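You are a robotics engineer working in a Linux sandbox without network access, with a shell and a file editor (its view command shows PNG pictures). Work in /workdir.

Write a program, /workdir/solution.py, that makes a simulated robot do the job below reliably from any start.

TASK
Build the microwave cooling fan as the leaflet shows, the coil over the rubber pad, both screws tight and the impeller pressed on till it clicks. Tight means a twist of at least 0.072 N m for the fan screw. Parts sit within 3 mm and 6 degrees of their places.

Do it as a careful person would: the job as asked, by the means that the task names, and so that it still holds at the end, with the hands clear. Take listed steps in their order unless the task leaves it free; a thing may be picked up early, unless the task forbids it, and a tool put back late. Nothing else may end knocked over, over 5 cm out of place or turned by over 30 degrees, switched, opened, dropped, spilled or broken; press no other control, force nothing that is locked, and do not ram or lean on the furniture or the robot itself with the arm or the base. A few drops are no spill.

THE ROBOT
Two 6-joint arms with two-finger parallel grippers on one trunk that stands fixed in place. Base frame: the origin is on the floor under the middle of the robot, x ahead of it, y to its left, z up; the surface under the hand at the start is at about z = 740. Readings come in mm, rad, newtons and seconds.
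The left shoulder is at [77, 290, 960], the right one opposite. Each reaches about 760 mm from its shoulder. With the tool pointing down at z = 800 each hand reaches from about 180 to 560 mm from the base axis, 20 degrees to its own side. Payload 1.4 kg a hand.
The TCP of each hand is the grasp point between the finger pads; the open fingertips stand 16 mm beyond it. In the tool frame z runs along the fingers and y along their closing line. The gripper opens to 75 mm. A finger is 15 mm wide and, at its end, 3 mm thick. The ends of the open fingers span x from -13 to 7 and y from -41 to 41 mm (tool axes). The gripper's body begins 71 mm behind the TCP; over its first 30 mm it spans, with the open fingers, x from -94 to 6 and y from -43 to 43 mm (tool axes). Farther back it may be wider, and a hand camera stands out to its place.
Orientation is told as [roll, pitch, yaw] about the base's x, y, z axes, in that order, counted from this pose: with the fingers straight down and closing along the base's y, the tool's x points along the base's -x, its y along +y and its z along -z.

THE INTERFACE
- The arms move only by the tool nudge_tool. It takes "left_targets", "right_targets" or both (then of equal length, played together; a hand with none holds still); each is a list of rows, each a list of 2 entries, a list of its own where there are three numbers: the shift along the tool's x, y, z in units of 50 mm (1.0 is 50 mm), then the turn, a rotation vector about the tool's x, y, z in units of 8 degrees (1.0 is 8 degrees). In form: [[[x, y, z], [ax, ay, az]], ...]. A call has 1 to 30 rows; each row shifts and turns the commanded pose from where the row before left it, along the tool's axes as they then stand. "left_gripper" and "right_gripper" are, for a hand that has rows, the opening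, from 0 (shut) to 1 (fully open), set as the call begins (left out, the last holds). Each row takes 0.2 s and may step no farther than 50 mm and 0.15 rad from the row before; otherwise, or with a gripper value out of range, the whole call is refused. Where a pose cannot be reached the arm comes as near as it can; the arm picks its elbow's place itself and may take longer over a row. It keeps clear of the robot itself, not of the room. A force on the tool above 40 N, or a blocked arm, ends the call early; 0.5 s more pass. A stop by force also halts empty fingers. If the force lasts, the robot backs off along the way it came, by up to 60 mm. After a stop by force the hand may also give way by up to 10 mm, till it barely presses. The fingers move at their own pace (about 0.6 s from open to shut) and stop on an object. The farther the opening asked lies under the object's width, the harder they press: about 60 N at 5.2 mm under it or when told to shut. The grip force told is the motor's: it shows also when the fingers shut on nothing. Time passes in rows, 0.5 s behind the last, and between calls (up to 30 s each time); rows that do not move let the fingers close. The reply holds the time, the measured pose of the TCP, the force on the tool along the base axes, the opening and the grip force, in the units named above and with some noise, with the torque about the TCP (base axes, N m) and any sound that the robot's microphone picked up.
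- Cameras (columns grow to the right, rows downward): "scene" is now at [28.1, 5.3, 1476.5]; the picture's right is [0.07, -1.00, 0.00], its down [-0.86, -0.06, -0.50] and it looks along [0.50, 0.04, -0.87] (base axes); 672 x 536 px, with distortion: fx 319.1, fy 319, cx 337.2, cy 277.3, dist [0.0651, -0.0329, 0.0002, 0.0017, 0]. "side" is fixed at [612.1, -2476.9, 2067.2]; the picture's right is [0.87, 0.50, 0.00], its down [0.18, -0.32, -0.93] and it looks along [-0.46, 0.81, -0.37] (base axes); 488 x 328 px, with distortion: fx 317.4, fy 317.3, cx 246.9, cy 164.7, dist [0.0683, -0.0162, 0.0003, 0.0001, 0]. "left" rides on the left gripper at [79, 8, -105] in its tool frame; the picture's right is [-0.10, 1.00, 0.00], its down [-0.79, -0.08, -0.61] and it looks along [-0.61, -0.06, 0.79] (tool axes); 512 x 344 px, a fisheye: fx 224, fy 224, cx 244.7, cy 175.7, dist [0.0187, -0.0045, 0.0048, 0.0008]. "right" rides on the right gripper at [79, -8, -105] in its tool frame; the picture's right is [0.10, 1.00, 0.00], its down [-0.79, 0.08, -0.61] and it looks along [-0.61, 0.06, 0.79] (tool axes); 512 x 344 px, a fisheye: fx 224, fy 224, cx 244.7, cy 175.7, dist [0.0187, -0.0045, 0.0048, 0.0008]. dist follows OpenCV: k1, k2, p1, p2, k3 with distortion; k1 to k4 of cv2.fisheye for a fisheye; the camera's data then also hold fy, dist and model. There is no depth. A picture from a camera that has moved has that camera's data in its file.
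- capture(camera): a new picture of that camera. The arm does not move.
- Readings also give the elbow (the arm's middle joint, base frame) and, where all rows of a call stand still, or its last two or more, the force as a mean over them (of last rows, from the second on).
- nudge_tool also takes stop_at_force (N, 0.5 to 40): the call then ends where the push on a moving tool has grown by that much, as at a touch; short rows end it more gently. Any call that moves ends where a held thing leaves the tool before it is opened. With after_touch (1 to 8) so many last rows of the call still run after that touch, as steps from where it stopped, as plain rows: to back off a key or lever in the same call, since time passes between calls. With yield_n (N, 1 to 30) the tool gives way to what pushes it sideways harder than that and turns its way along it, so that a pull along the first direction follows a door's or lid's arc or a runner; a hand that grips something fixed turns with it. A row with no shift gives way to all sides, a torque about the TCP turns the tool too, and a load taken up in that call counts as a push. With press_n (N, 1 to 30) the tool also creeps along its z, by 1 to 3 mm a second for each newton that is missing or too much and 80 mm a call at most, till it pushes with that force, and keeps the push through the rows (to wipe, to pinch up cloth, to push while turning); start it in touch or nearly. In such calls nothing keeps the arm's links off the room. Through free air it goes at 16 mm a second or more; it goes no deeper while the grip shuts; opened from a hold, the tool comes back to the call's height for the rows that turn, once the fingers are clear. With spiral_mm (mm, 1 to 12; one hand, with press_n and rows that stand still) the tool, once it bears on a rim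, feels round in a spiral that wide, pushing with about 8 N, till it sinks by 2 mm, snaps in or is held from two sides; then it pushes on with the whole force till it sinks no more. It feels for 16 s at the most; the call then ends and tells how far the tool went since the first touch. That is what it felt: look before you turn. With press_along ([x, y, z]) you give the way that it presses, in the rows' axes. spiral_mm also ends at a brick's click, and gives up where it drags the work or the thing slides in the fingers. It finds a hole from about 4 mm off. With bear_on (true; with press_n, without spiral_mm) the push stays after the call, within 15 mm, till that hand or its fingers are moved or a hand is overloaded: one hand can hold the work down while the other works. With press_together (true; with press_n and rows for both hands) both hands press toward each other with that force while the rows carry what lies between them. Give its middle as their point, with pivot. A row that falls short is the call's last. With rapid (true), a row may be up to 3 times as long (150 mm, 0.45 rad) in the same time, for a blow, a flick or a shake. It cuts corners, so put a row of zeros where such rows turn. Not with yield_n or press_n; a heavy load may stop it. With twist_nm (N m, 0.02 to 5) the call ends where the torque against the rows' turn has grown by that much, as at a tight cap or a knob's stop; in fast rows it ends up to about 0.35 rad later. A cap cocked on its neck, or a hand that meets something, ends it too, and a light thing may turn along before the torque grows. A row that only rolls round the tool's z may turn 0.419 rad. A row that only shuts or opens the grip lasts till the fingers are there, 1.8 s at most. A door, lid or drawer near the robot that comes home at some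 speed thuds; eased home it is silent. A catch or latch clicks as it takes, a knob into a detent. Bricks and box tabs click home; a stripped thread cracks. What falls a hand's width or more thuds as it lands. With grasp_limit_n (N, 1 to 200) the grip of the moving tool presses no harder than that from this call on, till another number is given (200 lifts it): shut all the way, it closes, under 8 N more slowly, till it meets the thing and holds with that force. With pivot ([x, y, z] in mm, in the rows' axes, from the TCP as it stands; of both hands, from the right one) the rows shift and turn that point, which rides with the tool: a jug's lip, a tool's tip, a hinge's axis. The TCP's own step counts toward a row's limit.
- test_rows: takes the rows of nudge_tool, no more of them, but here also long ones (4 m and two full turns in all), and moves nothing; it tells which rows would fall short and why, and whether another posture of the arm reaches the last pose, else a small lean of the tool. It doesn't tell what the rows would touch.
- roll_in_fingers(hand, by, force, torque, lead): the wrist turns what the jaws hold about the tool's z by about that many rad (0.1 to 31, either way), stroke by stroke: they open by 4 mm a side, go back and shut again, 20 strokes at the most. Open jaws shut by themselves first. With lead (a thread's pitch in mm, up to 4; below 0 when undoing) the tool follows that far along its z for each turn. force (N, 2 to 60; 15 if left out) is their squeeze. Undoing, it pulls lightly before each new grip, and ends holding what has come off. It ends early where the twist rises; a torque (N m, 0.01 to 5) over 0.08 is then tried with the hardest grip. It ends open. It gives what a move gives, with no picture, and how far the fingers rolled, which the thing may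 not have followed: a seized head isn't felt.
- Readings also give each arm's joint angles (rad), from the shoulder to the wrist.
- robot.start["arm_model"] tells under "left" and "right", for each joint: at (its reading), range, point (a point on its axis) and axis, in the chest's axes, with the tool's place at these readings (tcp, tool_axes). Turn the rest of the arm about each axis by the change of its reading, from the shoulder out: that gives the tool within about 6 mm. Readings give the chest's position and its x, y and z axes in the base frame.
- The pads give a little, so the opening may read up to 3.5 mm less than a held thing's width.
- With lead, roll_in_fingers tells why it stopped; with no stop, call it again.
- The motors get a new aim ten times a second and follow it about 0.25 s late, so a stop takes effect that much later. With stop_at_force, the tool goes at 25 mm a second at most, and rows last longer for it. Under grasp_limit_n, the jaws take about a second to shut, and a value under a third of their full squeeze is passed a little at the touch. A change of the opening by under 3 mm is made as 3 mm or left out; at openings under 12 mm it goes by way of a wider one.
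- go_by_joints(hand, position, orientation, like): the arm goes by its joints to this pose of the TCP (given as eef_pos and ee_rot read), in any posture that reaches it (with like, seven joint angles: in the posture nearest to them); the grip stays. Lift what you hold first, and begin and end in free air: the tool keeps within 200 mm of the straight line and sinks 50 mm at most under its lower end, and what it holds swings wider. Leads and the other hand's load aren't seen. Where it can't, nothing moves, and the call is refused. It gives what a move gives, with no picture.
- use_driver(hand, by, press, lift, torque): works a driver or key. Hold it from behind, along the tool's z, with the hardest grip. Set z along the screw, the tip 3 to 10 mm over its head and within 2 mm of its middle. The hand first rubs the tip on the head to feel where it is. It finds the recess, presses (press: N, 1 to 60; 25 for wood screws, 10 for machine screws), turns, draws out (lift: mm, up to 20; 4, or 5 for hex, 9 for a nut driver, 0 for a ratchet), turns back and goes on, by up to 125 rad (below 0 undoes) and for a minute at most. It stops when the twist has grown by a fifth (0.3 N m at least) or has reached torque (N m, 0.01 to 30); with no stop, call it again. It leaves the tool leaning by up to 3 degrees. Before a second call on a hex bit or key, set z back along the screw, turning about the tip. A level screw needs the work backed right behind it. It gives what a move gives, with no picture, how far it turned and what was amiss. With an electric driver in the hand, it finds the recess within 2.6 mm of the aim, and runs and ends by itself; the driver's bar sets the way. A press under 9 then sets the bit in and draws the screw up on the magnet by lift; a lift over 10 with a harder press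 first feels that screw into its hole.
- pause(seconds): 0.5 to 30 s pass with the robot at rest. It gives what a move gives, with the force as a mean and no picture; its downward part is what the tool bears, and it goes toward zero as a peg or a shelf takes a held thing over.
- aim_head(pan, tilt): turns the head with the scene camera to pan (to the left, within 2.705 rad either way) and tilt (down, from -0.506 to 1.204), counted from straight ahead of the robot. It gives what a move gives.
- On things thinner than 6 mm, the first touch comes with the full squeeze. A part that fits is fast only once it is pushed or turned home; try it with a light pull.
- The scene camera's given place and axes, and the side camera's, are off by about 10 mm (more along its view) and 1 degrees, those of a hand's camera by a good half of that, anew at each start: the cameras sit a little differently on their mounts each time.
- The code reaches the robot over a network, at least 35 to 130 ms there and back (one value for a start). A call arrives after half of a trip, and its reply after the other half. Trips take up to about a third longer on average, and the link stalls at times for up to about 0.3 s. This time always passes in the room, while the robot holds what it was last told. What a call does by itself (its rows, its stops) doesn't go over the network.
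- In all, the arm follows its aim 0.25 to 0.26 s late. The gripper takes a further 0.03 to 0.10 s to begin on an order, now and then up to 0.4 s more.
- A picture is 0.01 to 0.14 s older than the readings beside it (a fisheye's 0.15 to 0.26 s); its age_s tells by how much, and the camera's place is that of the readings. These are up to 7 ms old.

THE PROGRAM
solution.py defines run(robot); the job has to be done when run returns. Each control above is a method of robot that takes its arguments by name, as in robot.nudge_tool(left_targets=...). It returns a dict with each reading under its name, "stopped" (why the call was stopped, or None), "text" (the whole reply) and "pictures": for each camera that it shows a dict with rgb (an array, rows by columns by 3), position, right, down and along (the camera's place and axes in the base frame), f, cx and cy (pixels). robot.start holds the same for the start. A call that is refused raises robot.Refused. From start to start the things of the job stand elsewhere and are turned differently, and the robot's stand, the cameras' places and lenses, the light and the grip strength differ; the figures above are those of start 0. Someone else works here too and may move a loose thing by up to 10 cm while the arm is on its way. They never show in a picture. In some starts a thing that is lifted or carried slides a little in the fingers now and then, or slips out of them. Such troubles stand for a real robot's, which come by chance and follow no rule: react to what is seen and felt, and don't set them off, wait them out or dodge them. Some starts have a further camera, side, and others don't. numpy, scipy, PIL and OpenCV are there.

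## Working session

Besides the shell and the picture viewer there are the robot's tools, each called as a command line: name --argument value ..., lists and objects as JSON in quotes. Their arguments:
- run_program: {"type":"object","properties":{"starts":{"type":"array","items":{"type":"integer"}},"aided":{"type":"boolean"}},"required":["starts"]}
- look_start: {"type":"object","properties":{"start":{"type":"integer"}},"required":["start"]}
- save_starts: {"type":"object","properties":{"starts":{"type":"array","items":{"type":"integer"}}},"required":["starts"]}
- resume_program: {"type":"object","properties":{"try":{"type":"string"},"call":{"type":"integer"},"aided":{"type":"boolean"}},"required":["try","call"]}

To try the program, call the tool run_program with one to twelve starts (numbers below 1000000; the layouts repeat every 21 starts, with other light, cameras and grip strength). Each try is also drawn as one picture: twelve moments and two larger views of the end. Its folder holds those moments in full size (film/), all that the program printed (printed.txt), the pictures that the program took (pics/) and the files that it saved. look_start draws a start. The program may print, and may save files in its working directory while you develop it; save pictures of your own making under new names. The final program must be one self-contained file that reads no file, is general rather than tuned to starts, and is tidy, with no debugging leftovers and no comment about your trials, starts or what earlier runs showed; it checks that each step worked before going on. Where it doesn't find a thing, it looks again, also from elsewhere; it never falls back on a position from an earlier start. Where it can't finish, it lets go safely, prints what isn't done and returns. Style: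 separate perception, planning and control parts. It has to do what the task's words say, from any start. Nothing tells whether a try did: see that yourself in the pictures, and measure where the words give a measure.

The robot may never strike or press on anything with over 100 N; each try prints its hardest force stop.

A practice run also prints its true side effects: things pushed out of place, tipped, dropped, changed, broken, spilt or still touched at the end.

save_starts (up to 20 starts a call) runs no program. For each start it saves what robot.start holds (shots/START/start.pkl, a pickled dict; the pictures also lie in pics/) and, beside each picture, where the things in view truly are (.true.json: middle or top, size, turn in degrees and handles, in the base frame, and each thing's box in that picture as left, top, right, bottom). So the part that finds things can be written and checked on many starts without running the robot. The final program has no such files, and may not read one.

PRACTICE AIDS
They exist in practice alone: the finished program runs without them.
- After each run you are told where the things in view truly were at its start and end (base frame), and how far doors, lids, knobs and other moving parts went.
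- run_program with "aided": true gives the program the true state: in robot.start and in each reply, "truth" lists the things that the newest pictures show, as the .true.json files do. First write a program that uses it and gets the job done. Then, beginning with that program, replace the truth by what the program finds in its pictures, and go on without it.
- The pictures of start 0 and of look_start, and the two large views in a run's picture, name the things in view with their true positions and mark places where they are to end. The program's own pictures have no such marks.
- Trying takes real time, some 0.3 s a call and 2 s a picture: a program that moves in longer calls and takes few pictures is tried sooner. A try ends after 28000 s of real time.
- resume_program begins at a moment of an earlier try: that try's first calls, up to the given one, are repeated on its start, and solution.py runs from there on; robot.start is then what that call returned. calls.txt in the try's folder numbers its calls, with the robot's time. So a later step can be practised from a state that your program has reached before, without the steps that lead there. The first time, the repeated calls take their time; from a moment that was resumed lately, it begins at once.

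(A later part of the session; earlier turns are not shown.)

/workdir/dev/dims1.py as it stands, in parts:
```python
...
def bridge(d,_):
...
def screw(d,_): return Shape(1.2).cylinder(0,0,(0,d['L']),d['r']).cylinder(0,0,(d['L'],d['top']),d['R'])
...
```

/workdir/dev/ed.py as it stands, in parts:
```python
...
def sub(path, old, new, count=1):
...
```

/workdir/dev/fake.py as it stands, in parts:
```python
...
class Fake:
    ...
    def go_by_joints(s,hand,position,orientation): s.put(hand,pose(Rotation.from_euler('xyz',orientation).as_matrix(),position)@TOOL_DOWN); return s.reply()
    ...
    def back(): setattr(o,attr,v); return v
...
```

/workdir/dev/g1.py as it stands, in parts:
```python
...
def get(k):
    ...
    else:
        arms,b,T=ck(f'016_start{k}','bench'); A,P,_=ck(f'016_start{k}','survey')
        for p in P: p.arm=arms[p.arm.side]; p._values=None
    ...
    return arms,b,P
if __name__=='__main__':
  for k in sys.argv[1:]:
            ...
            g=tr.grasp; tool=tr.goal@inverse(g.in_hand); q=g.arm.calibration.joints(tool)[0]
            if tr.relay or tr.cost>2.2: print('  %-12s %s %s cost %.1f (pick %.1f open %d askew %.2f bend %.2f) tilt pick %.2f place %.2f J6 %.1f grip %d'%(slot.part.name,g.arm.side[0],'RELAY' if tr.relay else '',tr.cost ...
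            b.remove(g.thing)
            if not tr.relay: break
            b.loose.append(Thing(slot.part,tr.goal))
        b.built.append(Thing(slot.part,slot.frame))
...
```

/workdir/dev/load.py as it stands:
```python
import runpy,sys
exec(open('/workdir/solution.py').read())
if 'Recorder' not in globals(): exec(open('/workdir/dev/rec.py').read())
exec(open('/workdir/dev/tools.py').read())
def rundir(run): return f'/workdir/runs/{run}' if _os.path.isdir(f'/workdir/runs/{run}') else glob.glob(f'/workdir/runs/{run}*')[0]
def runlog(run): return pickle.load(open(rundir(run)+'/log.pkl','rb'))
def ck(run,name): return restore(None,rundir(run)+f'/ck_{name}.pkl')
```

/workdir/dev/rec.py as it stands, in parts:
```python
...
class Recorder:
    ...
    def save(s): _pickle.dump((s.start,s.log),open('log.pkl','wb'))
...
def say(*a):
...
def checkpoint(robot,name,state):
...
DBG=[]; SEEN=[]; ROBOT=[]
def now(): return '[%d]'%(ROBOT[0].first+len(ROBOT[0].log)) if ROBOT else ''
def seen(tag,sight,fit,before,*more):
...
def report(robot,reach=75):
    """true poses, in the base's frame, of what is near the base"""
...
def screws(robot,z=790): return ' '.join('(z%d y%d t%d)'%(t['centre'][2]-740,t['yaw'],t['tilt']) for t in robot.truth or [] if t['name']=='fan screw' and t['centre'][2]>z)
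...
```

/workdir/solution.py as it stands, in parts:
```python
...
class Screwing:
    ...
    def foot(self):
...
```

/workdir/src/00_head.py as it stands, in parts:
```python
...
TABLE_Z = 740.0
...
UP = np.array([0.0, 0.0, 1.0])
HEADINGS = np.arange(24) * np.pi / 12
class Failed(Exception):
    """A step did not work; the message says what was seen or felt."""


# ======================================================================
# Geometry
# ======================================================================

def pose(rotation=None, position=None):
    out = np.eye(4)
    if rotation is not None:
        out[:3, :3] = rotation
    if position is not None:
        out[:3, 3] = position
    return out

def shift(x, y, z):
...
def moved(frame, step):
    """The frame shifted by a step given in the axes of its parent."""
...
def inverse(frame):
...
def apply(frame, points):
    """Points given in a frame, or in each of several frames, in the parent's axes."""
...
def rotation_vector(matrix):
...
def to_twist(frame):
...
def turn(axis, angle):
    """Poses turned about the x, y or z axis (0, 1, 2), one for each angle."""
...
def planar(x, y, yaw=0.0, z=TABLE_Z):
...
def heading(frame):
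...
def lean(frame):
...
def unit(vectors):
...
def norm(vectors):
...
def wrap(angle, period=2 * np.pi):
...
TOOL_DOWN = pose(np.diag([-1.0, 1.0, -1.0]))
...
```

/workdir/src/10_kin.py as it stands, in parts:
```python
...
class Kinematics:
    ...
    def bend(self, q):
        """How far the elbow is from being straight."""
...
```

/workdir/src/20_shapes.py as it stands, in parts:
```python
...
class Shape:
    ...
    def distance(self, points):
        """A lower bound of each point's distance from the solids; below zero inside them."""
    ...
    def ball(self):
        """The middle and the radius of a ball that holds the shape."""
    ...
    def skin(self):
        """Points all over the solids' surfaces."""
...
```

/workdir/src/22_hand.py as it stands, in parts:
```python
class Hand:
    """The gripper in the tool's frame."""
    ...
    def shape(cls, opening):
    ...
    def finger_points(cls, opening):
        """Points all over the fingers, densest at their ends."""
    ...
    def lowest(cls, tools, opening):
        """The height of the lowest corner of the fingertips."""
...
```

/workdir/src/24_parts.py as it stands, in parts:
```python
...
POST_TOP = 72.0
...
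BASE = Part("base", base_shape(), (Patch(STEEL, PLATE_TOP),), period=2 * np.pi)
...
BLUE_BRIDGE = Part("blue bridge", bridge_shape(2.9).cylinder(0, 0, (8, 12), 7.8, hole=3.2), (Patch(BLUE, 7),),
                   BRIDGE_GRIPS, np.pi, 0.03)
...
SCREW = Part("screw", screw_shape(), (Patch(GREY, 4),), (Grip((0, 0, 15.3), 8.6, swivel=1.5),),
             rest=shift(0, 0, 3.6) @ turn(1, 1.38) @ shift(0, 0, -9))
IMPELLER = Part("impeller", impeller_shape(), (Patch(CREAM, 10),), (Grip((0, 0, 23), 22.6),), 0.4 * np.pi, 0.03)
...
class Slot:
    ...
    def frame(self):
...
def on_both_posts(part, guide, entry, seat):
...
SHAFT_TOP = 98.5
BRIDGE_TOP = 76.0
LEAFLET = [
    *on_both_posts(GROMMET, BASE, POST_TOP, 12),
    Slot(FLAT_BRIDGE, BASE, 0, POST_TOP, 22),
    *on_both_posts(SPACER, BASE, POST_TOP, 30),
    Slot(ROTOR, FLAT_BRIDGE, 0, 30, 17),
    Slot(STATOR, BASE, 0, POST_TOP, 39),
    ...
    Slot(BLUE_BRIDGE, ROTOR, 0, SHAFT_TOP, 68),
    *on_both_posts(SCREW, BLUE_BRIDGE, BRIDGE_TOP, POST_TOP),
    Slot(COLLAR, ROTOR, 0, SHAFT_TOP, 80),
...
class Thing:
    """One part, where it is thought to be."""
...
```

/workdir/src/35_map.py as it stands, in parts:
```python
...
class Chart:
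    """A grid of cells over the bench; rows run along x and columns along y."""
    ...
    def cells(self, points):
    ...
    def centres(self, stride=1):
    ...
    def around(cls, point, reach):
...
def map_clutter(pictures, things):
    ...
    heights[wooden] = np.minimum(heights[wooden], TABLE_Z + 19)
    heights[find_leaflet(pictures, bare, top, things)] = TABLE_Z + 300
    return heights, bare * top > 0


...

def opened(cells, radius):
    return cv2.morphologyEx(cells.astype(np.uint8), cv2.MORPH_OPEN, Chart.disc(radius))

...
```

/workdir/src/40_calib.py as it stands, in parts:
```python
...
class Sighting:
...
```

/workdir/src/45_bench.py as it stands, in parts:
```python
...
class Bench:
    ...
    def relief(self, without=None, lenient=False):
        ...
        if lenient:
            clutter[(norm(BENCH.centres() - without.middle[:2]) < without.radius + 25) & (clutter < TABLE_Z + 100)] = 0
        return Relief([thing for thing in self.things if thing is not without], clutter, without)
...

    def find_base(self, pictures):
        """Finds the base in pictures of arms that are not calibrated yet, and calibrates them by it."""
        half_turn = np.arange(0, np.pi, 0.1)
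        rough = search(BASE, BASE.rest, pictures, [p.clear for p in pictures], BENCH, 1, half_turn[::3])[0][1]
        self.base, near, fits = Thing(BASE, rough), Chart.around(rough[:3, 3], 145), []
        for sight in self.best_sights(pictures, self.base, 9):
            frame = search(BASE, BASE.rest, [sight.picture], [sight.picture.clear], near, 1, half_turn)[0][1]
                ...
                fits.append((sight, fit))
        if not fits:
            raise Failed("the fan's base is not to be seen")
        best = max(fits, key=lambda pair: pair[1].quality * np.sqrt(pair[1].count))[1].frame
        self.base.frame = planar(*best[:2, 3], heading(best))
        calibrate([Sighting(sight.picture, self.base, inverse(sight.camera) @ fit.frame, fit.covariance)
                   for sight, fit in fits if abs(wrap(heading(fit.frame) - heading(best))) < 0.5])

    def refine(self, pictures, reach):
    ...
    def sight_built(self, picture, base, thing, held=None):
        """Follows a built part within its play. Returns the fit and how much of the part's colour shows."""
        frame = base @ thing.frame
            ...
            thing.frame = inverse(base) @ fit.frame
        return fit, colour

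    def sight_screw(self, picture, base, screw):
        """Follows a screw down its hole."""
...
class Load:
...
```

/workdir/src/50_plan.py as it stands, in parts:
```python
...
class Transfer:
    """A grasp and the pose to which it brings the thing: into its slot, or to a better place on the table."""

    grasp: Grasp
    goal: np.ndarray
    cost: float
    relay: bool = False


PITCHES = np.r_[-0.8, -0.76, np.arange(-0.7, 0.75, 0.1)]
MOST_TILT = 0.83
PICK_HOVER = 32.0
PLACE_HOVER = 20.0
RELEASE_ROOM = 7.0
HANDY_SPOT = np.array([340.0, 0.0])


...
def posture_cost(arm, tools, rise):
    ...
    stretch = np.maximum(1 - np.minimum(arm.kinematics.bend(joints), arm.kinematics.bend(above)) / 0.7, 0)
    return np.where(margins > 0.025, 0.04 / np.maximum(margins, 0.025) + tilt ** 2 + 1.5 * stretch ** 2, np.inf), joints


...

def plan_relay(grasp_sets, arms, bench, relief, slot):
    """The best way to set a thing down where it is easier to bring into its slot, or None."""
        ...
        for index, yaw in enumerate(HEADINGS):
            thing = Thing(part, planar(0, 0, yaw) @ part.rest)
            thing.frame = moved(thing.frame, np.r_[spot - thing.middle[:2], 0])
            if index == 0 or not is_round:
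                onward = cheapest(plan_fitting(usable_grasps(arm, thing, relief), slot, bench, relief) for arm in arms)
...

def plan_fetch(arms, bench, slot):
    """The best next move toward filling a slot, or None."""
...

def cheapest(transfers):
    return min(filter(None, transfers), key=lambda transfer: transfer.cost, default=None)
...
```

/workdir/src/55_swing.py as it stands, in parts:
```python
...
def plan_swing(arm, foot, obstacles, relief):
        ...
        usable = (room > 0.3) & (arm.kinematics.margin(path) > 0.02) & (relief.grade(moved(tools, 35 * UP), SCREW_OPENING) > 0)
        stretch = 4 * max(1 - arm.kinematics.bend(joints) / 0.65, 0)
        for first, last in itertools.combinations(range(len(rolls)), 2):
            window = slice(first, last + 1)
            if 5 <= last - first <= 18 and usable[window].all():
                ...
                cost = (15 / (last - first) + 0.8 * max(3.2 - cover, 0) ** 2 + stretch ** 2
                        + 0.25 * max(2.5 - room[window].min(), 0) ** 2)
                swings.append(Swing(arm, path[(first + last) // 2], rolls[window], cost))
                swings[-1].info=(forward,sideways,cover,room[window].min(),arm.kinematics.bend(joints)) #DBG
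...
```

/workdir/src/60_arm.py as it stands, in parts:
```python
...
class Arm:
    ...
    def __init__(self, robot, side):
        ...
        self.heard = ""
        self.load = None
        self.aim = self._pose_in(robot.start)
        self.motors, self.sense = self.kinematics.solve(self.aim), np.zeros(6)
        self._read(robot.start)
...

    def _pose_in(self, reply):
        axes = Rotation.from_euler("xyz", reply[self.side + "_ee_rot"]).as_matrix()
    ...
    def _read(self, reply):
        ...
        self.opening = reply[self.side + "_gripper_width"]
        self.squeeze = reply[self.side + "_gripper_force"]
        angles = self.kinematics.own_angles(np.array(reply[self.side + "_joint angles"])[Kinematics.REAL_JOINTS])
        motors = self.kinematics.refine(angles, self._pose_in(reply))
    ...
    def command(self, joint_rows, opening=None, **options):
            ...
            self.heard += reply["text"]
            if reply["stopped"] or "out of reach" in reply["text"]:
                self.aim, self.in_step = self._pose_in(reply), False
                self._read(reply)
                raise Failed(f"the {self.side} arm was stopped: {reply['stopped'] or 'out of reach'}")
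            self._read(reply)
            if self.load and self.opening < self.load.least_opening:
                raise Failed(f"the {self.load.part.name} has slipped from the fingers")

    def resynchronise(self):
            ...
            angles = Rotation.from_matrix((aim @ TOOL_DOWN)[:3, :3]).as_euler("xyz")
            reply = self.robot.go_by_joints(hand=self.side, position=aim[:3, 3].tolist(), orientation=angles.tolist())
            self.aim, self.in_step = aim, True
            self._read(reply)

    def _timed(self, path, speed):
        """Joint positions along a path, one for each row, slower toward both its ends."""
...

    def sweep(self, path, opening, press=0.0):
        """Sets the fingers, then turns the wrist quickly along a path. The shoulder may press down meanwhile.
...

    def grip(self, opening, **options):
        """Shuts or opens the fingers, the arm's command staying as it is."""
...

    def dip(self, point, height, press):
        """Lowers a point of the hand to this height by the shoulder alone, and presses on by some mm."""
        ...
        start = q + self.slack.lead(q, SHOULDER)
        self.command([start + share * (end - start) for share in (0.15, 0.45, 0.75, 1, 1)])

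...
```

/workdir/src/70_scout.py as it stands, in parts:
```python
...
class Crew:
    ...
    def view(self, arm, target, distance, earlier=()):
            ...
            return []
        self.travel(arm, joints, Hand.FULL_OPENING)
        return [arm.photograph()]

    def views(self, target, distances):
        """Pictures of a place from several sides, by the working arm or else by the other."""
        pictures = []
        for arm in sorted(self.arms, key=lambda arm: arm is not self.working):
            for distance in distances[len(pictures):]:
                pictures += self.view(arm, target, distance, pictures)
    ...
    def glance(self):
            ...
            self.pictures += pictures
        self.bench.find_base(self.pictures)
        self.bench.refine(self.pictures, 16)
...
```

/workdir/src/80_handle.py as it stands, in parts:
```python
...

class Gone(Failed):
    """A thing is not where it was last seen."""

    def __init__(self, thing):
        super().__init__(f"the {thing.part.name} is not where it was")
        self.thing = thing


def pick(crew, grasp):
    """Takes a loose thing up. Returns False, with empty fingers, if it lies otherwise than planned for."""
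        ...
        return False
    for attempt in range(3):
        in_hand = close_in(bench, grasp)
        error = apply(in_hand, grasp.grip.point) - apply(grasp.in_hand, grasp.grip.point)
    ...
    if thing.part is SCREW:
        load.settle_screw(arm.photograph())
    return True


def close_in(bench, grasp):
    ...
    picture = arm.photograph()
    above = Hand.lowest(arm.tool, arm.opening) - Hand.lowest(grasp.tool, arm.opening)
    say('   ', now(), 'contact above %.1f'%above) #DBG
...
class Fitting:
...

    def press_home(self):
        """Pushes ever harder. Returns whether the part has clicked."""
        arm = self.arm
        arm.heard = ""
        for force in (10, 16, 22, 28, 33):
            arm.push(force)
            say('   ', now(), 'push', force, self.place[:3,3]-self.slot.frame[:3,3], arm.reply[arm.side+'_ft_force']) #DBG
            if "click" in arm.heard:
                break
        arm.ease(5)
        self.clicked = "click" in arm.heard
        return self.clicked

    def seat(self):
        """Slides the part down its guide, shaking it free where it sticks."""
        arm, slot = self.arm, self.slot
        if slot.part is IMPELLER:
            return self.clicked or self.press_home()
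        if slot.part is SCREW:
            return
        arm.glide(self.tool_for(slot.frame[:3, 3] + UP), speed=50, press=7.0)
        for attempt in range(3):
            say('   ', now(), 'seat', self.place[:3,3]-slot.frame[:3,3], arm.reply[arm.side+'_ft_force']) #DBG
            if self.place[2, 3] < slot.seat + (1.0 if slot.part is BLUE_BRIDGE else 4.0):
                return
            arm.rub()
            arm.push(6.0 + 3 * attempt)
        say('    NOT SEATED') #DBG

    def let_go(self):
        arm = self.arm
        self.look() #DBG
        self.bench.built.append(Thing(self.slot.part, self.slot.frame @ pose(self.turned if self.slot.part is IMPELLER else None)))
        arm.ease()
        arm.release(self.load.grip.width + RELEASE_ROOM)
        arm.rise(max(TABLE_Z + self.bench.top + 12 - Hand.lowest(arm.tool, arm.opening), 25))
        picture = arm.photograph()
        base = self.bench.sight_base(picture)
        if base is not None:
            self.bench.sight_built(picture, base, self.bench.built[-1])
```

```bash
cd /workdir && cat > /tmp/e1.py <<'EOF'
exec(open('/workdir/dev/ed.py').read())
sub('src/00_head.py','''    """A step did not work; the message says what was seen or felt."""
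''','''    """A step did not work; the message says what was seen or felt."""


class Slipped(Failed):
    """What the fingers held has left them."""


class Gone(Failed):
    """A thing is not where it was last seen."""

    def __init__(self, thing):
        super().__init__(f"the {thing.part.name} is not where it was")
        self.thing = thing
''')
sub('src/80_handle.py','''class Gone(Failed):
    """A thing is not where it was last seen."""

    def __init__(self, thing):
        super().__init__(f"the {thing.part.name} is not where it was")
        self.thing = thing


''','')
sub('src/24_parts.py','on_both_posts(SCREW, BLUE_BRIDGE, BRIDGE_TOP, POST_TOP)','on_both_posts(SCREW, BLUE_BRIDGE, BRIDGE_TOP, 66)')
sub('src/24_parts.py','BRIDGE_TOP = 76.0\n','BRIDGE_TOP = 76.0\nSCREW_HOME = 62.0\n')
A='src/60_arm.py'
sub(A,'''            if reply["stopped"] or "out of reach" in reply["text"]:
                self.aim, self.in_step = self._pose_in(reply), False
                self._read(reply)
                raise Failed(f"the {self.side} arm was stopped: {reply['stopped'] or 'out of reach'}")
            self._read(reply)
            if self.load and self.opening < self.load.least_opening:
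                raise Failed(f"the {self.load.part.name} has slipped from the fingers")
''','''            stopped = str(reply["stopped"] or "")
            if stopped:
                self.aim = self._pose_in(reply)
            self.in_step &= not stopped and "out of reach" not in reply["text"]
            self._read(reply)
            if "left the tool" in stopped or self.load and self.opening < self.load.least_opening:
                raise Slipped(f"the {self.side} hand has lost its hold")
            if stopped:
                raise Failed(f"the {self.side} arm was stopped: {stopped}")
''')
sub(A,'''            reply = self.robot.go_by_joints(hand=self.side, position=aim[:3, 3].tolist(), orientation=angles.tolist())
''','''            try:
                reply = self.robot.go_by_joints(hand=self.side, position=aim[:3, 3].tolist(), orientation=angles.tolist())
            except self.robot.Refused:
                return
''')
sub(A,'''        self.load = None
        self.aim = self._pose_in(robot.start)''','''        self.load = None
        self.mishaps = []
        self.aim = self._pose_in(robot.start)''')
sub(A,'''        self.squeeze = reply[self.side + "_gripper_force"]
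''','''        self.squeeze = reply[self.side + "_gripper_force"] #DBG
        self.moment = reply[self.side + "_moment"][2]
''')
s=open(A).read()
i=s.index('    def sweep('); j=s.index('    def grip(')
s=s[:i]+'''    def sweep(self, path, opening=None, press=0.0):
        """Sets the fingers, then turns the wrist quickly along a path. The shoulder may press down meanwhile."""
        stops = np.vstack([self.joints, path[(len(path) - 1) % 2::2]])
        senses = np.clip(np.diff(stops, axis=0) * (0, 0, 0, 1, 1, 1) / self.SMALLEST_MOVE, -1, 1) + SHOULDER * bool(press)
        rows = [q + self.slack.lead(q, sense) + self._lowering(press) for q, sense in zip(stops[1:], senses)]
        start = np.r_[path[0, :3], self.joints[3:]]
        waiting = [] if opening is None else [start + self.slack.lead(start)] * 3
        self.command(waiting + rows + rows[-1:], opening, rapid=True)

'''+s[j:]
open(A,'w').write(s)
sub(A,'''    def dip(self, point, height, press):''','''    def dip(self, point, height, press, opening=None):''')
sub(A,'''for share in (0.15, 0.45, 0.75, 1, 1)])''','''for share in (0.15, 0.45, 0.75, 1, 1)], opening)''')

P='src/50_plan.py'
sub(P,'''    return np.where(margins > 0.025, 0.04 / np.maximum(margins, 0.025) + tilt ** 2 + 1.5 * stretch ** 2, np.inf), joints
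''','''    costs = 0.04 / np.maximum(margins, 0.025) + tilt ** 2 + 1.5 * stretch ** 2 + mishap_cost(arm, joints)
    return np.where(margins > 0.025, costs, np.inf), joints


def mishap_cost(arm, joints):
    """Grows for postures like those in which something has gone wrong."""
    return sum(2.5 * np.exp(-norm((joints - mishap) / (0.15, 0.3, 0.5, 0.4, 0.4, 0.6)) ** 2) for mishap in arm.mishaps)
''')
sub(P,'''    """A grasp and the pose to which it brings the thing: into its slot, or to a better place on the table."""

    grasp: Grasp
    goal: np.ndarray
    cost: float
    relay: bool = False
''','''    """A grasp and the pose to which it brings the thing: into its slot, or to a better place on the table.

    A grasp without a grip drags the thing there.
    """

    grasp: Grasp
    goal: np.ndarray
    cost: float
    relay: bool = False
''')
s=open(P).read()
i=s.index('def plan_fetch('); j=s.index('def cheapest(')
s=s[:i]+'''def plan_drag(arm, thing, relief):
    """The best way to pull a thing nearer with the shut fingers, set down behind it; or None."""
    outward = unit((thing.middle - arm.kinematics.root) * (1, 1, 0))
    far_side = ((apply(thing.frame, thing.part.shape.skin) - thing.middle) @ outward).max()
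    behind = planar(*(thing.middle + (far_side + 7) * outward)[:2], np.arctan2(outward[1], outward[0]))
    tools = behind @ turn(1, -np.arange(0.4, 1.0, 0.05))[:, None] @ turn(2, HEADINGS) @ TOOL_DOWN @ shift(0, 0, -Hand.TIP)
    tools = tools.reshape(-1, 4, 4)
    tools[:, 2, 3] += TABLE_Z - Hand.lowest(tools, 0)
    joints, margins = arm.calibration.joints(tools)
    grades = np.min([relief.grade(moved(tools, 2 * UP - pull * outward), 0) for pull in np.linspace(0, DRAG, 4)], 0)
    costs = 0.1 / np.maximum(margins, 0.015) + tools[:, 2, 2] + Relief.PENALTY[grades] + mishap_cost(arm, joints)
    costs[margins < 0.015] = np.inf
    if np.isfinite(costs.min()):
        grasp = Grasp(arm, thing, None, inverse(tools[costs.argmin()]) @ thing.frame, on_table=True)
        return Transfer(grasp, moved(thing.frame, -DRAG * outward), costs.min(), relay=True)
    return None


def plan_clearing(arms, bench, thing, reach):
    """The best way to move aside a heavier loose part that lies within this reach of a thing, or None."""
    points = apply(thing.frame, thing.part.shape.skin[::5])
    for other in bench.loose:
        if other.part.mass > thing.part.mass and other.part.shape.distance(apply(inverse(other.frame), points)).min() < reach:
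            relief, slot = bench.relief(other, lenient=True), next(slot for slot in LEAFLET if slot.part is other.part)
            transfer = plan_relay([usable_grasps(arm, other, relief, rough=True) for arm in arms], arms, bench, relief, slot)
            if transfer:
                return transfer
    return None


def plan_taking(arms, bench, things, slot):
    """The best way to bring one of these things into the slot, or else to a better place; or None."""
    options = []
    for lenient, relay in itertools.product((False, True), repeat=2):
        for thing in things:
            relief = bench.relief(thing, lenient)
            sets = [usable_grasps(arm, thing, relief, rough=relay) for arm in arms]
            best = (plan_relay(sets, arms, bench, relief, slot) if relay and any(sets) else
                    cheapest(plan_fitting(grasps, slot, bench, relief) for grasps in sets))
            options.append(best and replace(best, cost=best.cost + lenient))
        if cheapest(options) and cheapest(options).cost < 2.2 + 1.5 * relay + lenient:
            break
    return cheapest(options)


def plan_fetch(arms, bench, slot):
    """The best next move toward filling a slot, or None. What lies on the part is moved off it first."""
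    things = [thing for thing in bench.loose if thing.part is slot.part]
    return (cheapest(plan_clearing(arms, bench, thing, 1.0) for thing in things)
            or plan_taking(arms, bench, things, slot)
            or cheapest(plan_drag(arm, thing, bench.relief(thing, lenient=True)) for arm in arms for thing in things)
            or cheapest(plan_clearing(arms, bench, thing, 50.0) for thing in things))


'''+s[j:]
s=s.replace("RELEASE_ROOM = 7.0\n","RELEASE_ROOM = 7.0\nDRAG = 45.0\n")
open(P,'w').write(s)
sub('src/55_swing.py','''                        + 0.25 * max(2.5 - room[window].min(), 0) ** 2)
''','''                        + 0.25 * max(2.5 - room[window].min(), 0) ** 2 + shunned[window].max())
''')
sub('src/55_swing.py','''        stretch = 4 * max(1 - arm.kinematics.bend(joints) / 0.65, 0)
''','''        stretch = 4 * max(1 - arm.kinematics.bend(joints) / 0.65, 0)
        shunned = np.zeros(len(path)) + 0.3 * mishap_cost(arm, path)
''')
sub('src/45_bench.py','(clutter < TABLE_Z + 100)] = 0','(clutter < TABLE_Z + 33)] = 0')
M='src/35_map.py'
sub(M,'''    heights[find_leaflet(pictures, bare, top, things)] = TABLE_Z + 300
''','''    leaflet = find_leaflet(pictures, bare, top, things)
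    if leaflet.any():
        heights[leaflet] = leaning_heights(BENCH.centres()[leaflet])
''')
sub(M,'''def opened(cells''','''def leaning_heights(places):
    """How high the leaflet may stand over its places: it leans back from their longest side that faces the robot."""
    middle = places.mean(0)
    angles = np.arctan2(middle[1], middle[0]) + np.arange(-1.2, 1.21, 0.04)
    depths = places @ np.array([np.cos(angles), np.sin(angles)])
    depths -= depths.min(0)
    return TABLE_Z + np.minimum(35 + 3.3 * depths[:, (depths < 14).sum(0).argmax()], 300)


def opened(cells''')
EOF
python /tmp/e1.py
cat > src/85_screw.py <<'EOF'


class Screwing:
    """Turns a standing screw down with the fingers, till the wrist feels that it is tight."""

    WIDE = 22.0
    LIGHT_GRIP = 6.4
    MOST_TURN = 80.0
    # Twists (N m): the first sign of the seat, and what is aimed at to be safely over the leaflet's 0.072.
    SEATING = 0.04
    TIGHT = 0.13

    def __init__(self, crew, screw):
        self.crew, self.bench, self.screw = crew, crew.bench, screw
        self.swing = plan_screwing(crew.arms, crew.bench, screw)
        if self.swing is None:
            raise Failed("no hand can turn the screw where it stands")
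        self.arm, self.stance = self.swing.arm, self.swing.joints
        self.foot = apply(self.bench.base.frame, np.r_[screw.frame[:2, 3], BRIDGE_TOP])
        self.touching = -np.inf
        self.idle_moments = []
        say(now(), 'SWING', self.arm.side, self.swing.rolls[[0,-1]], np.array(self.swing.info)) #DBG

    @property
    def path(self):
        return wrist_path(self.arm, self.stance, self.foot, self.swing.rolls)

    @property
    def twist(self):
        """The twist on the fingers, beyond what the wrist's friction shows in free strokes."""
        return self.arm.moment - np.mean(self.idle_moments)

    def look(self):
        """Finds the screw's axis and follows its height."""
        picture = self.arm.photograph()
        base = self.bench.sight_base(picture)
        if base is None:
            raise Gone(self.bench.base)
        self.foot = apply(base, np.r_[self.screw.frame[:2, 3], BRIDGE_TOP])
        self.bench.sight_screw(picture, base, self.screw)

    def come_round(self):
        """Brings the open fingers down round the head, and feels what it takes to turn the wrist there."""
        arm, tool = self.arm, self.arm.calibration.tool(self.swing.joints)
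        self.crew.approach(arm, raised(arm.calibration, tool, 36), self.WIDE)
        self.look()
        tool = moved(tool, self.foot - apply(tool, SCREW_PAD))
        tool = moved(tool, (self.foot[2] + 5.0 - Hand.lowest(tool, SCREW_OPENING)) * UP)
        arm.land(raised(arm.calibration, tool, 12), tool, speed=60)
        self.stance = arm.joints
        self.look()
        self.wind_back(lower=False)
        for stretch in np.array_split(self.path[1:], 3):
            arm.sweep(stretch)
            self.idle_moments.append(arm.moment)
        say('    idle', self.idle_moments) #DBG

    def wind_back(self, lower=True):
        """Opens the fingers and brings them to the start of a stroke, round the head and close over the bridge."""
        arm, path = self.arm, self.path
        arm.sweep(path[:max(np.searchsorted(path[:, 5], arm.joints[5] - 0.04), 1)][::-1], SCREW_OPENING)
        self.stance = arm.joints
        arm.trim(arm.calibration.tool(self.path[0]), SCREW_PAD, 1.8, span=3.0, tries=2, level=True)
        above = arm.lowest - self.foot[2]
        if lower and above > min(self.touching, 1.5) + 0.9:
            arm.dip(SCREW_PAD, apply(arm.tool, SCREW_PAD)[2] - above, 8.0, SCREW_OPENING - 3.1)
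            arm.ease()
            self.stance, self.touching = arm.joints, arm.lowest - self.foot[2]
        self.back = np.r_[(apply(arm.tool, SCREW_PAD) - self.foot)[:2], above, arm.lowest - self.foot[2]] #DBG

    def stroke(self, starting):
        """A quick stroke with a light grip, pressing while the thread takes. Returns whether the screw ran freely."""
        arm = self.arm
        self.wind_back(lower=not starting)
        arm.sweep(self.path[1:], self.LIGHT_GRIP, 6.0 * starting)
        say('   ', now(), 't%.0f'%arm.reply['t'], 'back', self.back.round(1), 'end', (apply(arm.tool, SCREW_PAD) - self.foot)[:2].round(1), 'held %.1f %.0fN'%(arm.opening,arm.squeeze), 'low %.1f'%(arm.lowest-self.foot[2]), 'twist %.3f'%self.twist, screws(arm.robot)) #DBG
        if arm.opening < self.LIGHT_GRIP + 0.5:
            raise Slipped("the fingers have missed the screw's head")
        closing = unit(arm.tool[:3, 1] * (1, 1, 0))
        self.foot = self.foot + 0.3 * closing * ((apply(arm.tool, SCREW_PAD) - self.foot) @ closing)
        free = self.twist < self.SEATING
        if free:
            self.idle_moments.append(arm.moment)
        return free

    def tighten(self):
        """A stroke in short steps with the hardest grip. Returns whether the twist has grown enough."""
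        arm, twists = self.arm, []
        self.wind_back()
        arm.grip(0)
        stance, axis, roll = arm.joints, apply(arm.tool, SCREW_PAD), arm.joints[5] + 0.08
        while roll < self.swing.rolls[-1] + 0.05:
            arm.sweep(wrist_path(arm, stance, axis, [roll]))
            twists.append(self.twist)
            say('     tighten', now(), self.back.round(1) if len(twists)==1 else '', 'roll %.2f twist %.3f held %.1f %.0fN'%(arm.joints[5]-stance[5], self.twist, arm.opening, arm.squeeze), screws(arm.robot)) #DBG
            if sum(twists[-2:]) > 2 * self.TIGHT or sum(twists[-5:]) > 4 * self.TIGHT:
                return True
            roll += 0.25 if twists[-1] < self.SEATING else 0.12 if twists[-1] < 0.1 else 0.05
        return False

    def turn_home(self):
        free_strokes, slips = 0, 0
        for count in range(int(self.MOST_TURN / np.ptp(self.swing.rolls))):
            try:
                free_strokes += 1
                if not self.stroke(starting=count < 4) or free_strokes > 6:
                    free_strokes = 0
                    if self.tighten():
                        return
            except Slipped:
                slips, free_strokes = slips + 1, 6
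                say('    SLIP', now()) #DBG
                if slips > 3:
                    raise
                self.arm.ease()
                self.arm.release(SCREW_OPENING)
                self.look()
        raise Failed("the screw does not get tight")

    def run(self):
        self.come_round()
        self.turn_home()
        self.arm.ease()
        self.arm.release(self.WIDE - 4)
        self.arm.rise(42)
        self.look()
        if self.screw.frame[2, 3] > SCREW_HOME + 2.5:
            raise Failed("the screw is tight before its head is down")
EOF
cat src/40_calib.py | sed -n 1,60p
```

```text
# ======================================================================
# Perception: calibration
# ======================================================================

class Calibration:
    """Where the hand and its camera truly are for given readings."""

    OFFSET, FLEX, HAND, ROOT = slice(0, 6), slice(6, 12), slice(12, 18), slice(18, 24)
    USUAL = np.r_[np.zeros(6), 0, 0.0006, 0.001, 0.010, 0.015, 0, np.zeros(12)]
    SPREAD = np.r_[0.03, 0.02, 0.02, 0.04, 0.03, 0.06, 1e-6, 4e-4, 4e-4, 0.004, 0.004, 1e-6,
                   0.8, 0.6, 0.6, 0.004, 0.007, 0.004, 1.0, 1.0, 3.0, 0.004, 0.007, 1e-6]
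    JOINT_NOISE = 0.0013

    def __init__(self, kinematics, mount):
        self.kinematics, self.mount = kinematics, mount
        self.values = self.USUAL.copy()
        self.table_tint = None

    def _trunk(self, values):
        return shift(*self.kinematics.root) @ from_twist(values[self.ROOT]) @ shift(*-self.kinematics.root)

    def tool(self, q, values=None, torques=None):
        v = self.values if values is None else values
        torques = self.kinematics.gravity_torques(q) if torques is None else torques
        flange = self.kinematics.forward(q + v[self.OFFSET] + v[self.FLEX] * torques)
        return self._trunk(v) @ flange @ from_twist(v[self.HAND])

    def joints(self, tools):
        """The readings that bring the hand to these poses, and their margins from the limits."""
        v = self.values
        q = self.kinematics.solve(inverse(self._trunk(v)) @ tools @ inverse(from_twist(v[self.HAND])))
        read = q - v[self.OFFSET] - v[self.FLEX] * self.kinematics.gravity_torques(q)
        return read, np.where(self.kinematics.bend(q) > 1e-6, self.kinematics.margin(read), -1.0)

    def find_mount(self, pictures):
        """Places the camera on the hand by the outlines of the fingers."""
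        sights = [Sight(p, Hand.shape(round(p.opening, 1)), self.mount) for p in pictures]
        steps = lattice(1.5, 16, 13, 20)
        best = steps[sum(scan(s, np.eye(4), steps) for s in sights).argmax()]
        fit = fit_pose(sights, shift(*best), spread(6, 0.006), expected=np.eye(4))
        if fit.quality < 0.5:
            raise Failed("the hand's camera does not show the fingers clearly")
        self.mount = inverse(fit.frame) @ self.mount

    def find_tint(self, pictures):
        """Takes the commonest tint on the bench for the table's, as this camera shows it."""
        tints = np.vstack([p.logarithms[2::4, 2::4, 1:][p.on_bench] for p in pictures])
        counts, *edges = np.histogram2d(*tints.T, bins=np.arange(-0.7, 0.7, 0.01))
        peak = np.unravel_index(cv2.GaussianBlur(counts, (0, 0), 1.2).argmax(), counts.shape)
        self.table_tint = edges[0][list(peak)] + 0.005


@dataclass
class Sighting:
    """A thing's pose in a camera's frame, and the covariance of that pose."""

    picture: Picture
    thing: Thing
    seen: np.ndarray
```

```bash
cd /workdir && cat > /tmp/e2.py <<'EOF'
exec(open('/workdir/dev/ed.py').read())
A='src/60_arm.py'
sub(A,'''    def _pose_in(self, reply):''','''    @property
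    def lowest(self):
        """The height of the fingertips."""
        return Hand.lowest(self.tool, self.opening)

    def _pose_in(self, reply):''')
P='src/50_plan.py'
sub(P,'''            thing = Thing(part, planar(0, 0, yaw) @ part.rest)
            thing.frame = moved(thing.frame, np.r_[spot - thing.middle[:2], 0])
''','''            thing = lying(part, spot, yaw)
''')
sub(P,'''def plan_relay(''','''def lying(part, spot, yaw):
    """A part at rest on the table with its middle over this spot."""
    thing = Thing(part, planar(0, 0, yaw) @ part.rest)
    return Thing(part, moved(thing.frame, np.r_[spot - thing.middle[:2], 0]))


def plan_parking(arm, bench):
    """A pose on the bare table for the load of this arm."""
    load, relief = arm.load, bench.relief()
    spots = free_spots(bench, relief, load.part.shape.ball[1], 3)
    goals = np.array([lying(load.part, spot, yaw).frame for spot in spots for yaw in HEADINGS])
    transfer = plan_transfer([Grasp(arm, load.at(arm.tool), load.grip, load.in_hand)], goals, relief, PICK_HOVER)
    if transfer is None:
        raise Failed(f"there is no room to put the {load.part.name} down")
    return transfer.goal


def plan_relay(''')
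B='src/45_bench.py'
sub(B,'''    def find_base(self, pictures):
        """Finds the base in pictures of arms that are not calibrated yet, and calibrates them by it."""
''','''    def find_base(self, pictures):
        """Finds the base wherever it stands. Returns its sightings, by which the arms may be calibrated."""
''')
sub(B,'''        calibrate([Sighting(sight.picture, self.base, inverse(sight.camera) @ fit.frame, fit.covariance)
                   for sight, fit in fits if abs(wrap(heading(fit.frame) - heading(best))) < 0.5])
''','''        return [Sighting(sight.picture, self.base, inverse(sight.camera) @ fit.frame, fit.covariance)
                for sight, fit in fits if abs(wrap(heading(fit.frame) - heading(best))) < 0.5]
''')
sub(B,'''        self.base, near, fits = Thing(BASE, rough), Chart.around(rough[:3, 3], 145), []
''','''        former, near, fits = self.base, Chart.around(rough[:3, 3], 145), []
        self.base = Thing(BASE, rough)
''')
sub(B,'''        if not fits:
            raise Failed("the fan's base is not to be seen")
''','''        if not fits:
            self.base = former
            raise Failed("the fan's base is not to be seen")
''')
sub(B,'''    def sight_screw(self''','''    def shows_last_built(self, picture):
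        """Whether a picture shows the colour of the part last put in; None if it does not show the base."""
        base = self.sight_base(picture)
        return None if base is None else bool(self.sight_built(picture, base, self.built[-1]) > 0.05)

    def sight_screw(self''')
sub(B,'''Follows a built part within its play. Returns the fit and how much of the part's colour shows.''','''Follows a built part within its play. Returns how much of the part's colour shows.''')
sub(B,'''        return fit, colour
''','''        return colour
''')
S='src/70_scout.py'
sub(S,'self.bench.find_base(self.pictures)','calibrate(self.bench.find_base(self.pictures))')
sub(S,'''        self.travel(arm, joints, Hand.FULL_OPENING)
''','''        self.travel(arm, joints, None if arm.load else Hand.FULL_OPENING)
''')
sub(S,'''        """Pictures of a place from several sides, by the working arm or else by the other."""
        pictures = []
        for arm in sorted(self.arms, key=lambda arm: arm is not self.working):
''','''        """Pictures of a place from several sides, by the working arm unless it is loaded or does not reach."""
        pictures = []
        for arm in sorted(self.arms, key=lambda arm: (arm.load is not None, arm is not self.working)):
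''')
open(S,'a').write('''
    def seek_base(self):
        """Makes sure of the base's place, and looks for it anew if it has been moved."""
        pictures = self.views(self.bench.base.middle, (300, 330, 280))
        if all(self.bench.sight_base(picture) is None for picture in pictures):
            self.bench.find_base(pictures)

    def confirm_last_built(self, pictures):
        """Makes sure that the part last put in is there, looking from other sides where it does not show."""
        bench = self.bench
        shown = [bench.shows_last_built(picture) for picture in pictures]
        if not any(shown):
            shown += [bench.shows_last_built(picture) for picture in self.views(bench.assembly[-1].middle, (230, 260))]
        if not any(shown) and shown.count(False) > 1:
            raise Failed(f"the {bench.built.pop().part.name} is not in its place")
''')
H='src/80_handle.py'
s=open(H).read()
i=s.index('def pick('); j=s.index('    for attempt in range(3):\n        in_hand')
s=s[:i]+'''def hover(crew, grasp):
    """Brings the fingers over a thing. Returns whether it lies as planned for."""
    arm, thing, planned = grasp.arm, grasp.thing, grasp.thing.frame
    crew.approach(arm, raised(arm.calibration, grasp.tool, PICK_HOVER), grasp.opening)
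    if not crew.bench.follow(thing, arm.photograph(), (9, 24)):
        raise Gone(thing)
    change = to_twist(inverse(planned) @ thing.frame)
    return norm(change[3:]) < 0.2 and norm(change[:3]) < 13


def drag(grasp, goal):
    """Sets the shut fingers down behind a thing, and pulls it along the table to the goal."""
    arm, thing, tip = grasp.arm, grasp.thing, Hand.TIP * UP
    pull = (goal - thing.frame)[:3, 3] * (1, 1, 0)
    arm.land(arm.hover_for(grasp.tool, 14), tolerance=5)
    arm.dip(tip, apply(grasp.tool, tip)[2], 6.0)
    arm.ease()
    arm.glide(moved(arm.tool, pull), speed=40, free=False)
    thing.frame = moved(thing.frame, 0.9 * pull)
    arm.ease()
    arm.rise(PICK_HOVER)


def pick(bench, grasp):
    """Takes up the thing under the fingers."""
    arm, thing = grasp.arm, grasp.thing
'''+s[j:]
s=s.replace('''        load.settle_screw(arm.photograph())
    return True
''','''        load.settle_screw(arm.photograph())
''')
s=s.replace("above = Hand.lowest(arm.tool, arm.opening) - Hand.lowest(grasp.tool, arm.opening)","above = arm.lowest - Hand.lowest(grasp.tool, arm.opening)")
i=s.index('    def press_home(')
s=s[:i]+'''    def press_home(self):
        """Pushes ever harder. Returns whether the part has clicked."""
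        arm = self.arm
        arm.heard = ""
        for force in (8, 13, 18, 23, 28, 33):
            arm.push(force)
            say('   ', now(), 'push', force, self.place[:3,3]-self.slot.frame[:3,3], (rotation_vector(self.place[:3,:3]@self.turned.T)*1e3).round(), arm.reply[arm.side+'_ft_force']) #DBG
            if "click" in arm.heard:
                break
        arm.ease(5)
        self.clicked = "click" in arm.heard
        return self.clicked

    def seat(self):
        """Slides the part down its guide, shaking it free where it sticks. Returns whether it is home."""
        arm, slot = self.arm, self.slot
        if slot.part is IMPELLER:
            return self.clicked or self.press_home()
        if slot.part is SCREW:
            return True
        arm.glide(self.tool_for(slot.frame[:3, 3] + UP), speed=50, press=7.0)
        for attempt in range(4):
            say('   ', now(), 'seat', self.place[:3,3]-slot.frame[:3,3], arm.reply[arm.side+'_ft_force']) #DBG
            if self.place[2, 3] < slot.seat + (1.0 if slot.part is BLUE_BRIDGE else 4.0):
                return True
            arm.rub()
            arm.push(6.0 + 3 * attempt)
        arm.ease()
        self.look()
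        return self.place[2, 3] < slot.seat + 3.5

    def let_go(self):
        arm = self.arm
        self.look() #DBG
        arm.ease()
        self.bench.built.append(Thing(self.slot.part, self.slot.frame @ pose(self.turned if self.slot.part is IMPELLER else None)))
        arm.release(self.load.grip.width + RELEASE_ROOM)
        arm.rise(max(TABLE_Z + self.bench.top + 12 - arm.lowest, 25))

    def run(self):
        self.come_over()
        self.engage()
        if not self.seat():
            raise Failed(f"the {self.slot.part.name} does not go home")
        self.let_go()
        self.crew.confirm_last_built([self.arm.photograph()])
'''
open(H,'w').write(s)
EOF
python /tmp/e2.py
cat > src/90_job.py <<'EOF'


# ======================================================================
# The job
# ======================================================================

ATTEMPTS = 6


def survey(crew):
    crew.wake()
    crew.glance()
    crew.tour()


def fetch(crew, slot):
    """Gets a part for this slot into a hand. Returns the arm and the pose in which the part is to end."""
    bench = crew.bench
    for _ in range(8):
        if not any(thing.part is slot.part for thing in bench.loose):
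            crew.seek(slot.part)
        transfer = plan_fetch(crew.arms, bench, slot)
        if transfer is None:
            raise Failed(f"no {slot.part.name} lies within reach")
        grasp = transfer.grasp
        say(now(), 'PLAN', slot.part.name, grasp.arm.side, 'relay '+grasp.thing.part.name if transfer.relay else '', 'cost %.1f'%transfer.cost, grasp.thing.middle, 'tilt %.2f %.2f'%(np.pi-lean(grasp.tool), np.pi-lean(transfer.goal@inverse(grasp.in_hand))), 'J6 %.1f'%grasp.arm.calibration.joints(transfer.goal@inverse(grasp.in_hand))[0][5], 'grip', grasp.grip and grasp.grip.width) #DBG
        if not hover(crew, grasp):
            continue
        if grasp.grip is None:
            drag(grasp, transfer.goal)
            continue
        pick(bench, grasp)
        if not transfer.relay:
            return grasp.arm, transfer.goal
        set_down(crew, grasp.arm, transfer.goal)
    raise Failed(f"the {slot.part.name} could not be taken up")


def fill(crew, slot):
    if len(crew.bench.built) == LEAFLET.index(slot):
        arm, goal = fetch(crew, slot)
        Fitting(crew, arm, slot, goal).run()


def tighten(crew, slot):
    Screwing(crew, crew.bench.built[LEAFLET.index(slot)]).run()


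def list_steps():
    """The leaflet's steps with their wording. The screws are tightened once both stand in their holes."""
    steps = [(f"fit the {slot.part.name}", fill, slot) for slot in LEAFLET]
    screws = [slot for slot in LEAFLET if slot.part is SCREW]
    after = LEAFLET.index(screws[-1]) + 1
    return steps[:after] + [("tighten a screw", tighten, slot) for slot in screws] + steps[after:]


def get_clear(crew):
    """Lifts the working hand, with its load, off whatever it is at."""
    arm = crew.working
    arm.ease()
    if arm.load is None:
        arm.release(arm.opening + RELEASE_ROOM)
    points = Hand.finger_points(round(arm.opening)) if arm.load is None else arm.load.points
    points = apply(arm.tool, points)
    below = max(crew.bench.relief().widened(12.0)[BENCH.cells(points)].max(), TABLE_Z)
    arm.rise(np.clip(below + 20 - points[:, 2].min(), 15, 130), speed=60)


def recover(crew, trouble):
    """After a mishap: gets the hand clear and empty, and finds again what is no longer where it was."""
    arm, bench, lost = crew.working, crew.bench, None
    if arm:
        if arm.load and (isinstance(trouble, Slipped) or arm.opening < arm.load.least_opening):
            lost = arm.load.at(arm.tool)
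            arm.release(lost.part.grips[0].width + RELEASE_ROOM)
        arm.mishaps.append(arm.joints)
        get_clear(crew)
    if isinstance(trouble, Gone) and trouble.thing is bench.base:
        crew.seek_base()
    elif isinstance(trouble, Gone):
        lost = trouble.thing
        bench.remove(lost)
    for arm in crew.arms:
        if arm.load:
            set_down(crew, arm, plan_parking(arm, bench))
    if lost:
        crew.seek(lost.part, lost.middle)


def persist(crew, step, slot):
    """Does a step, starting it anew after each mishap."""
    trouble = None
    for _ in range(ATTEMPTS):
        try:
            if trouble:
                recover(crew, trouble)
            return step(crew, slot)
        except Failed as failure:
            print(f"Trouble: {failure}.")
            say(now(), 'TROUBLE', failure); report(crew.arms[0].robot) #DBG
            trouble = failure
    raise trouble


def stand_down(crew):
    """Puts down whatever is still held, and brings the hands to the robot's sides."""
    try:
        if crew.working:
            get_clear(crew)
        for arm in crew.arms:
            if arm.load:
                set_down(crew, arm, plan_parking(arm, crew.bench))
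        crew.withdraw()
    except Failed as failure:
        print(f"The hands could not be withdrawn: {failure}.")


def run(robot):
    crew, steps = Crew(robot), list_steps()
    try:
        survey(crew)
        while steps:
            persist(crew, *steps[0][1:])
            steps.pop(0)
        print("The fan is built.")
    except Failed as failure:
        print(f"Given up, as {failure}. Not done: {'; '.join(wording for wording, *_ in steps)}.")
    stand_down(crew)
EOF
cat > dev/r5.py <<'EOF'
import resource as _resource, traceback as _tb
_run, _persist, _survey = run, persist, survey
def survey(crew):
    CREW.append(crew); _survey(crew); checkpoint(ROBOT[0],'0',crew); say('missing',[p.name for p in Bench.SEARCH_ORDER if crew.bench.missing(p)])
def persist(crew, step, slot):
    _persist(crew, step, slot); report(ROBOT[0]); checkpoint(ROBOT[0],str(LEAFLET.index(slot)+1)+'t'*(step is tighten),crew)
CREW=[]
def run(robot):
    robot=Recorder(robot); ROBOT.append(robot)
    try: _run(robot)
    except Exception: say('CRASH',_tb.format_exc()); print('CRASH')
    finally:
        say('END rss %d MB'%(_resource.getrusage(0).ru_maxrss/1024)); report(robot); robot.save()
        if CREW: checkpoint(robot,'end',CREW[0])
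EOF
./build.sh dev/rec.py && time python dev/g1.py 0 6 10 019_start13 2>&1 | cut -c1-190
```

```text
LAYOUT 0 [537.87 -89.96] 1.54
  grommet      l  cost 3.1 (pick 1.7 open 40 askew -0.00 bend 0.35) tilt pick -0.76 place -0.76 J6 -0.6 grip 18 [711. 142.] [541. -68.]
  screw        r RELAY cost 2.3 (pick 0.2 open 30 askew 0.00 bend 0.91) tilt pick -0.20 place -0.20 J6 -1.3 grip 8 [ 545. -200.] [335.   6.]
  screw        NONE [array([672.86, -52.39, 743.58])]
  cpu 7.4
LAYOUT 6 [522.02  28.56] -0.45
  stator       l RELAY cost 2.5 (pick 0.1 open 75 askew -0.00 bend 0.92) tilt pick 0.01 place -0.05 J6 0.9 grip 59 [488. 420.] [385. 114.]
  spacer       l  cost 2.5 (pick 1.0 open 36 askew -0.00 bend 0.63) tilt pick -0.70 place -0.70 J6 -0.1 grip 14 [698. 323.] [541.  16.]
  blue bridge  r  cost 2.4 (pick 0.6 open 40 askew -0.00 bend 1.35) tilt pick -0.70 place -0.70 J6 1.0 grip 18 [ 569. -106.] [521.  26.]
  screw        l RELAY cost 2.5 (pick 0.1 open 30 askew 0.00 bend 1.24) tilt pick -0.10 place -0.10 J6 0.4 grip 8 [392.  32.] [345.  -7.]
Traceback (most recent call last):
  File "/workdir/dev/g1.py", line 20, in <module>
    if tr.relay or tr.cost>2.2: print('  %-12s %s %s cost %.1f (pick %.1f open %d askew %.2f bend %.2f) tilt pick %.2f place %.2f J6 %.1f grip %d'%(slot.part.name,g.arm.side[0],'RELAY' if tr
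                                                                                                                                                                                              
AttributeError: 'NoneType' object has no attribute 'width'
real	0m24.762s
user	0m25.025s
sys	0m0.220s
```

```bash
cd /workdir && sed -i "s/q\[5\],g.grip.width)/q[5],g.grip.width if g.grip else -1)/; s/b.loose.append(Thing(slot.part,tr.goal))/b.loose.append(Thing(g.thing.part,tr.goal))/" dev/g1.py && python dev/g1.py 6 10 019_start13 2>&1 | cut -c1-190; cat > dev/g5.py <<'EOF'
exec(open('/workdir/dev/g1.py').read().split("if __name__")[0])
ims=[]
for k in sys.argv[1:]:
    arms,b,P=get(k); h=b.relief().heights
    im=cv2.applyColorMap((np.clip((h-TABLE_Z)/130,0,1)**.6*255*(h>0)).astype(np.uint8),cv2.COLORMAP_JET); im[h==0]=(90,90,90); im[(h==0)&b.bare]=255
    T=ck(f'016_start{k}','bench')[2] if '_' not in k else []
    for t in T:
        if 'leaflet' in t['name']:
            print(k,{a:t[a] for a in t if a not in('box',)})
            F=planar(*t['centre'][:2],np.radians(t['yaw'])); s=np.array(t['size'])/2
            c=apply(F,[(x*s[0],y*s[1],0) for x,y in((1,1),(1,-1),(-1,-1),(-1,1))]); r,cc=BENCH.cells(c); cv2.polylines(im,[np.c_[cc,r].astype(np.int32)],True,(0,0,0),1)
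    ims.append(np.ascontiguousarray(im[::-1,::-1])); cv2.putText(ims[-1],k,(5,20),0,.6,(0,0,255),2)
while len(ims)%3: ims.append(ims[0]*0)
cv2.imwrite('/workdir/v/a.png',np.vstack([np.hstack(ims[i:i+3]) for i in range(0,len(ims),3)]))
EOF
rm -f v/a.png; python dev/g5.py 0 1 2 3 4 5 6 7 8 9 10 019_start13 | cut -c1-200
```

```text
LAYOUT 6 [522.02  28.56] -0.45
  stator       l RELAY cost 2.5 (pick 0.1 open 75 askew -0.00 bend 0.92) tilt pick 0.01 place -0.05 J6 0.9 grip 59 [488. 420.] [385. 114.]
  spacer       l  cost 2.5 (pick 1.0 open 36 askew -0.00 bend 0.63) tilt pick -0.70 place -0.70 J6 -0.1 grip 14 [698. 323.] [541.  16.]
  blue bridge  r  cost 2.4 (pick 0.6 open 40 askew -0.00 bend 1.35) tilt pick -0.70 place -0.70 J6 1.0 grip 18 [ 569. -106.] [521.  26.]
  screw        l RELAY cost 2.5 (pick 0.1 open 30 askew 0.00 bend 1.24) tilt pick -0.10 place -0.10 J6 0.4 grip 8 [392.  32.] [345.  -7.]
  collar       l RELAY cost 0.9 (pick 0.0 open 0 askew 0.00 bend 0.22) tilt pick 0.65 place 0.65 J6 -1.8 grip -1 [691.  46.] [650.  63.]
  cpu 10.9
LAYOUT 10 [475.83 -31.57] -1.61
  grommet      l RELAY cost -0.2 (pick 0.0 open 0 askew 0.00 bend 0.59) tilt pick 0.85 place 0.85 J6 -1.5 grip -1 [735. 177.] [691. 185.]
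  stator       l RELAY cost 2.7 (pick 0.7 open 75 askew -0.00 bend 1.16) tilt pick -0.51 place -0.56 J6 0.8 grip 59 [571. 291.] [355.  -2.]
  screw        l RELAY cost 2.3 (pick 0.3 open 30 askew 0.00 bend 0.64) tilt pick 0.00 place 0.00 J6 1.2 grip 8 [ 321. -102.] [399.  87.]
  screw        l RELAY cost 2.4 (pick 0.3 open 30 askew 0.00 bend 0.64) tilt pick -0.30 place -0.30 J6 0.5 grip 8 [544.  89.] [345.   7.]
  cpu 9.9
LAYOUT 019_start13 [446.16 116.43] 2.60
  flat bridge  l RELAY cost 3.2 (pick 1.6 open 50 askew 0.50 bend 0.54) tilt pick -0.70 place -0.70 J6 1.2 grip 18 [630. 124.] [321.  51.]
  screw        r RELAY cost 2.6 (pick 0.2 open 30 askew 0.00 bend 1.62) tilt pick 0.00 place 0.00 J6 -1.1 grip 8 [ 353. -122.] [335.   6.]
  screw        r RELAY cost 2.7 (pick 0.5 open 30 askew 0.00 bend 0.69) tilt pick -0.60 place -0.60 J6 -1.7 grip 8 [ 648. -193.] [333.   5.]
  cpu 10.1
4 {'name': 'leaflet', 'centre': [621.0, -277.0, 873.0], 'size': [420.0, 193.0, 265.0], 'yaw': -140.0, 'tilt': 0, 'foot_top_z': [740.0, 1005.0]}
8 {'name': 'leaflet', 'centre': [845.0, 136.0, 873.0], 'size': [420.0, 193.0, 265.0], 'yaw': -99.0, 'tilt': 0, 'foot_top_z': [740.0, 1005.0]}
9 {'name': 'leaflet', 'centre': [786.0, -26.0, 873.0], 'size': [420.0, 193.0, 265.0], 'yaw': -84.0, 'tilt': 0, 'foot_top_z': [740.0, 1005.0]}
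```

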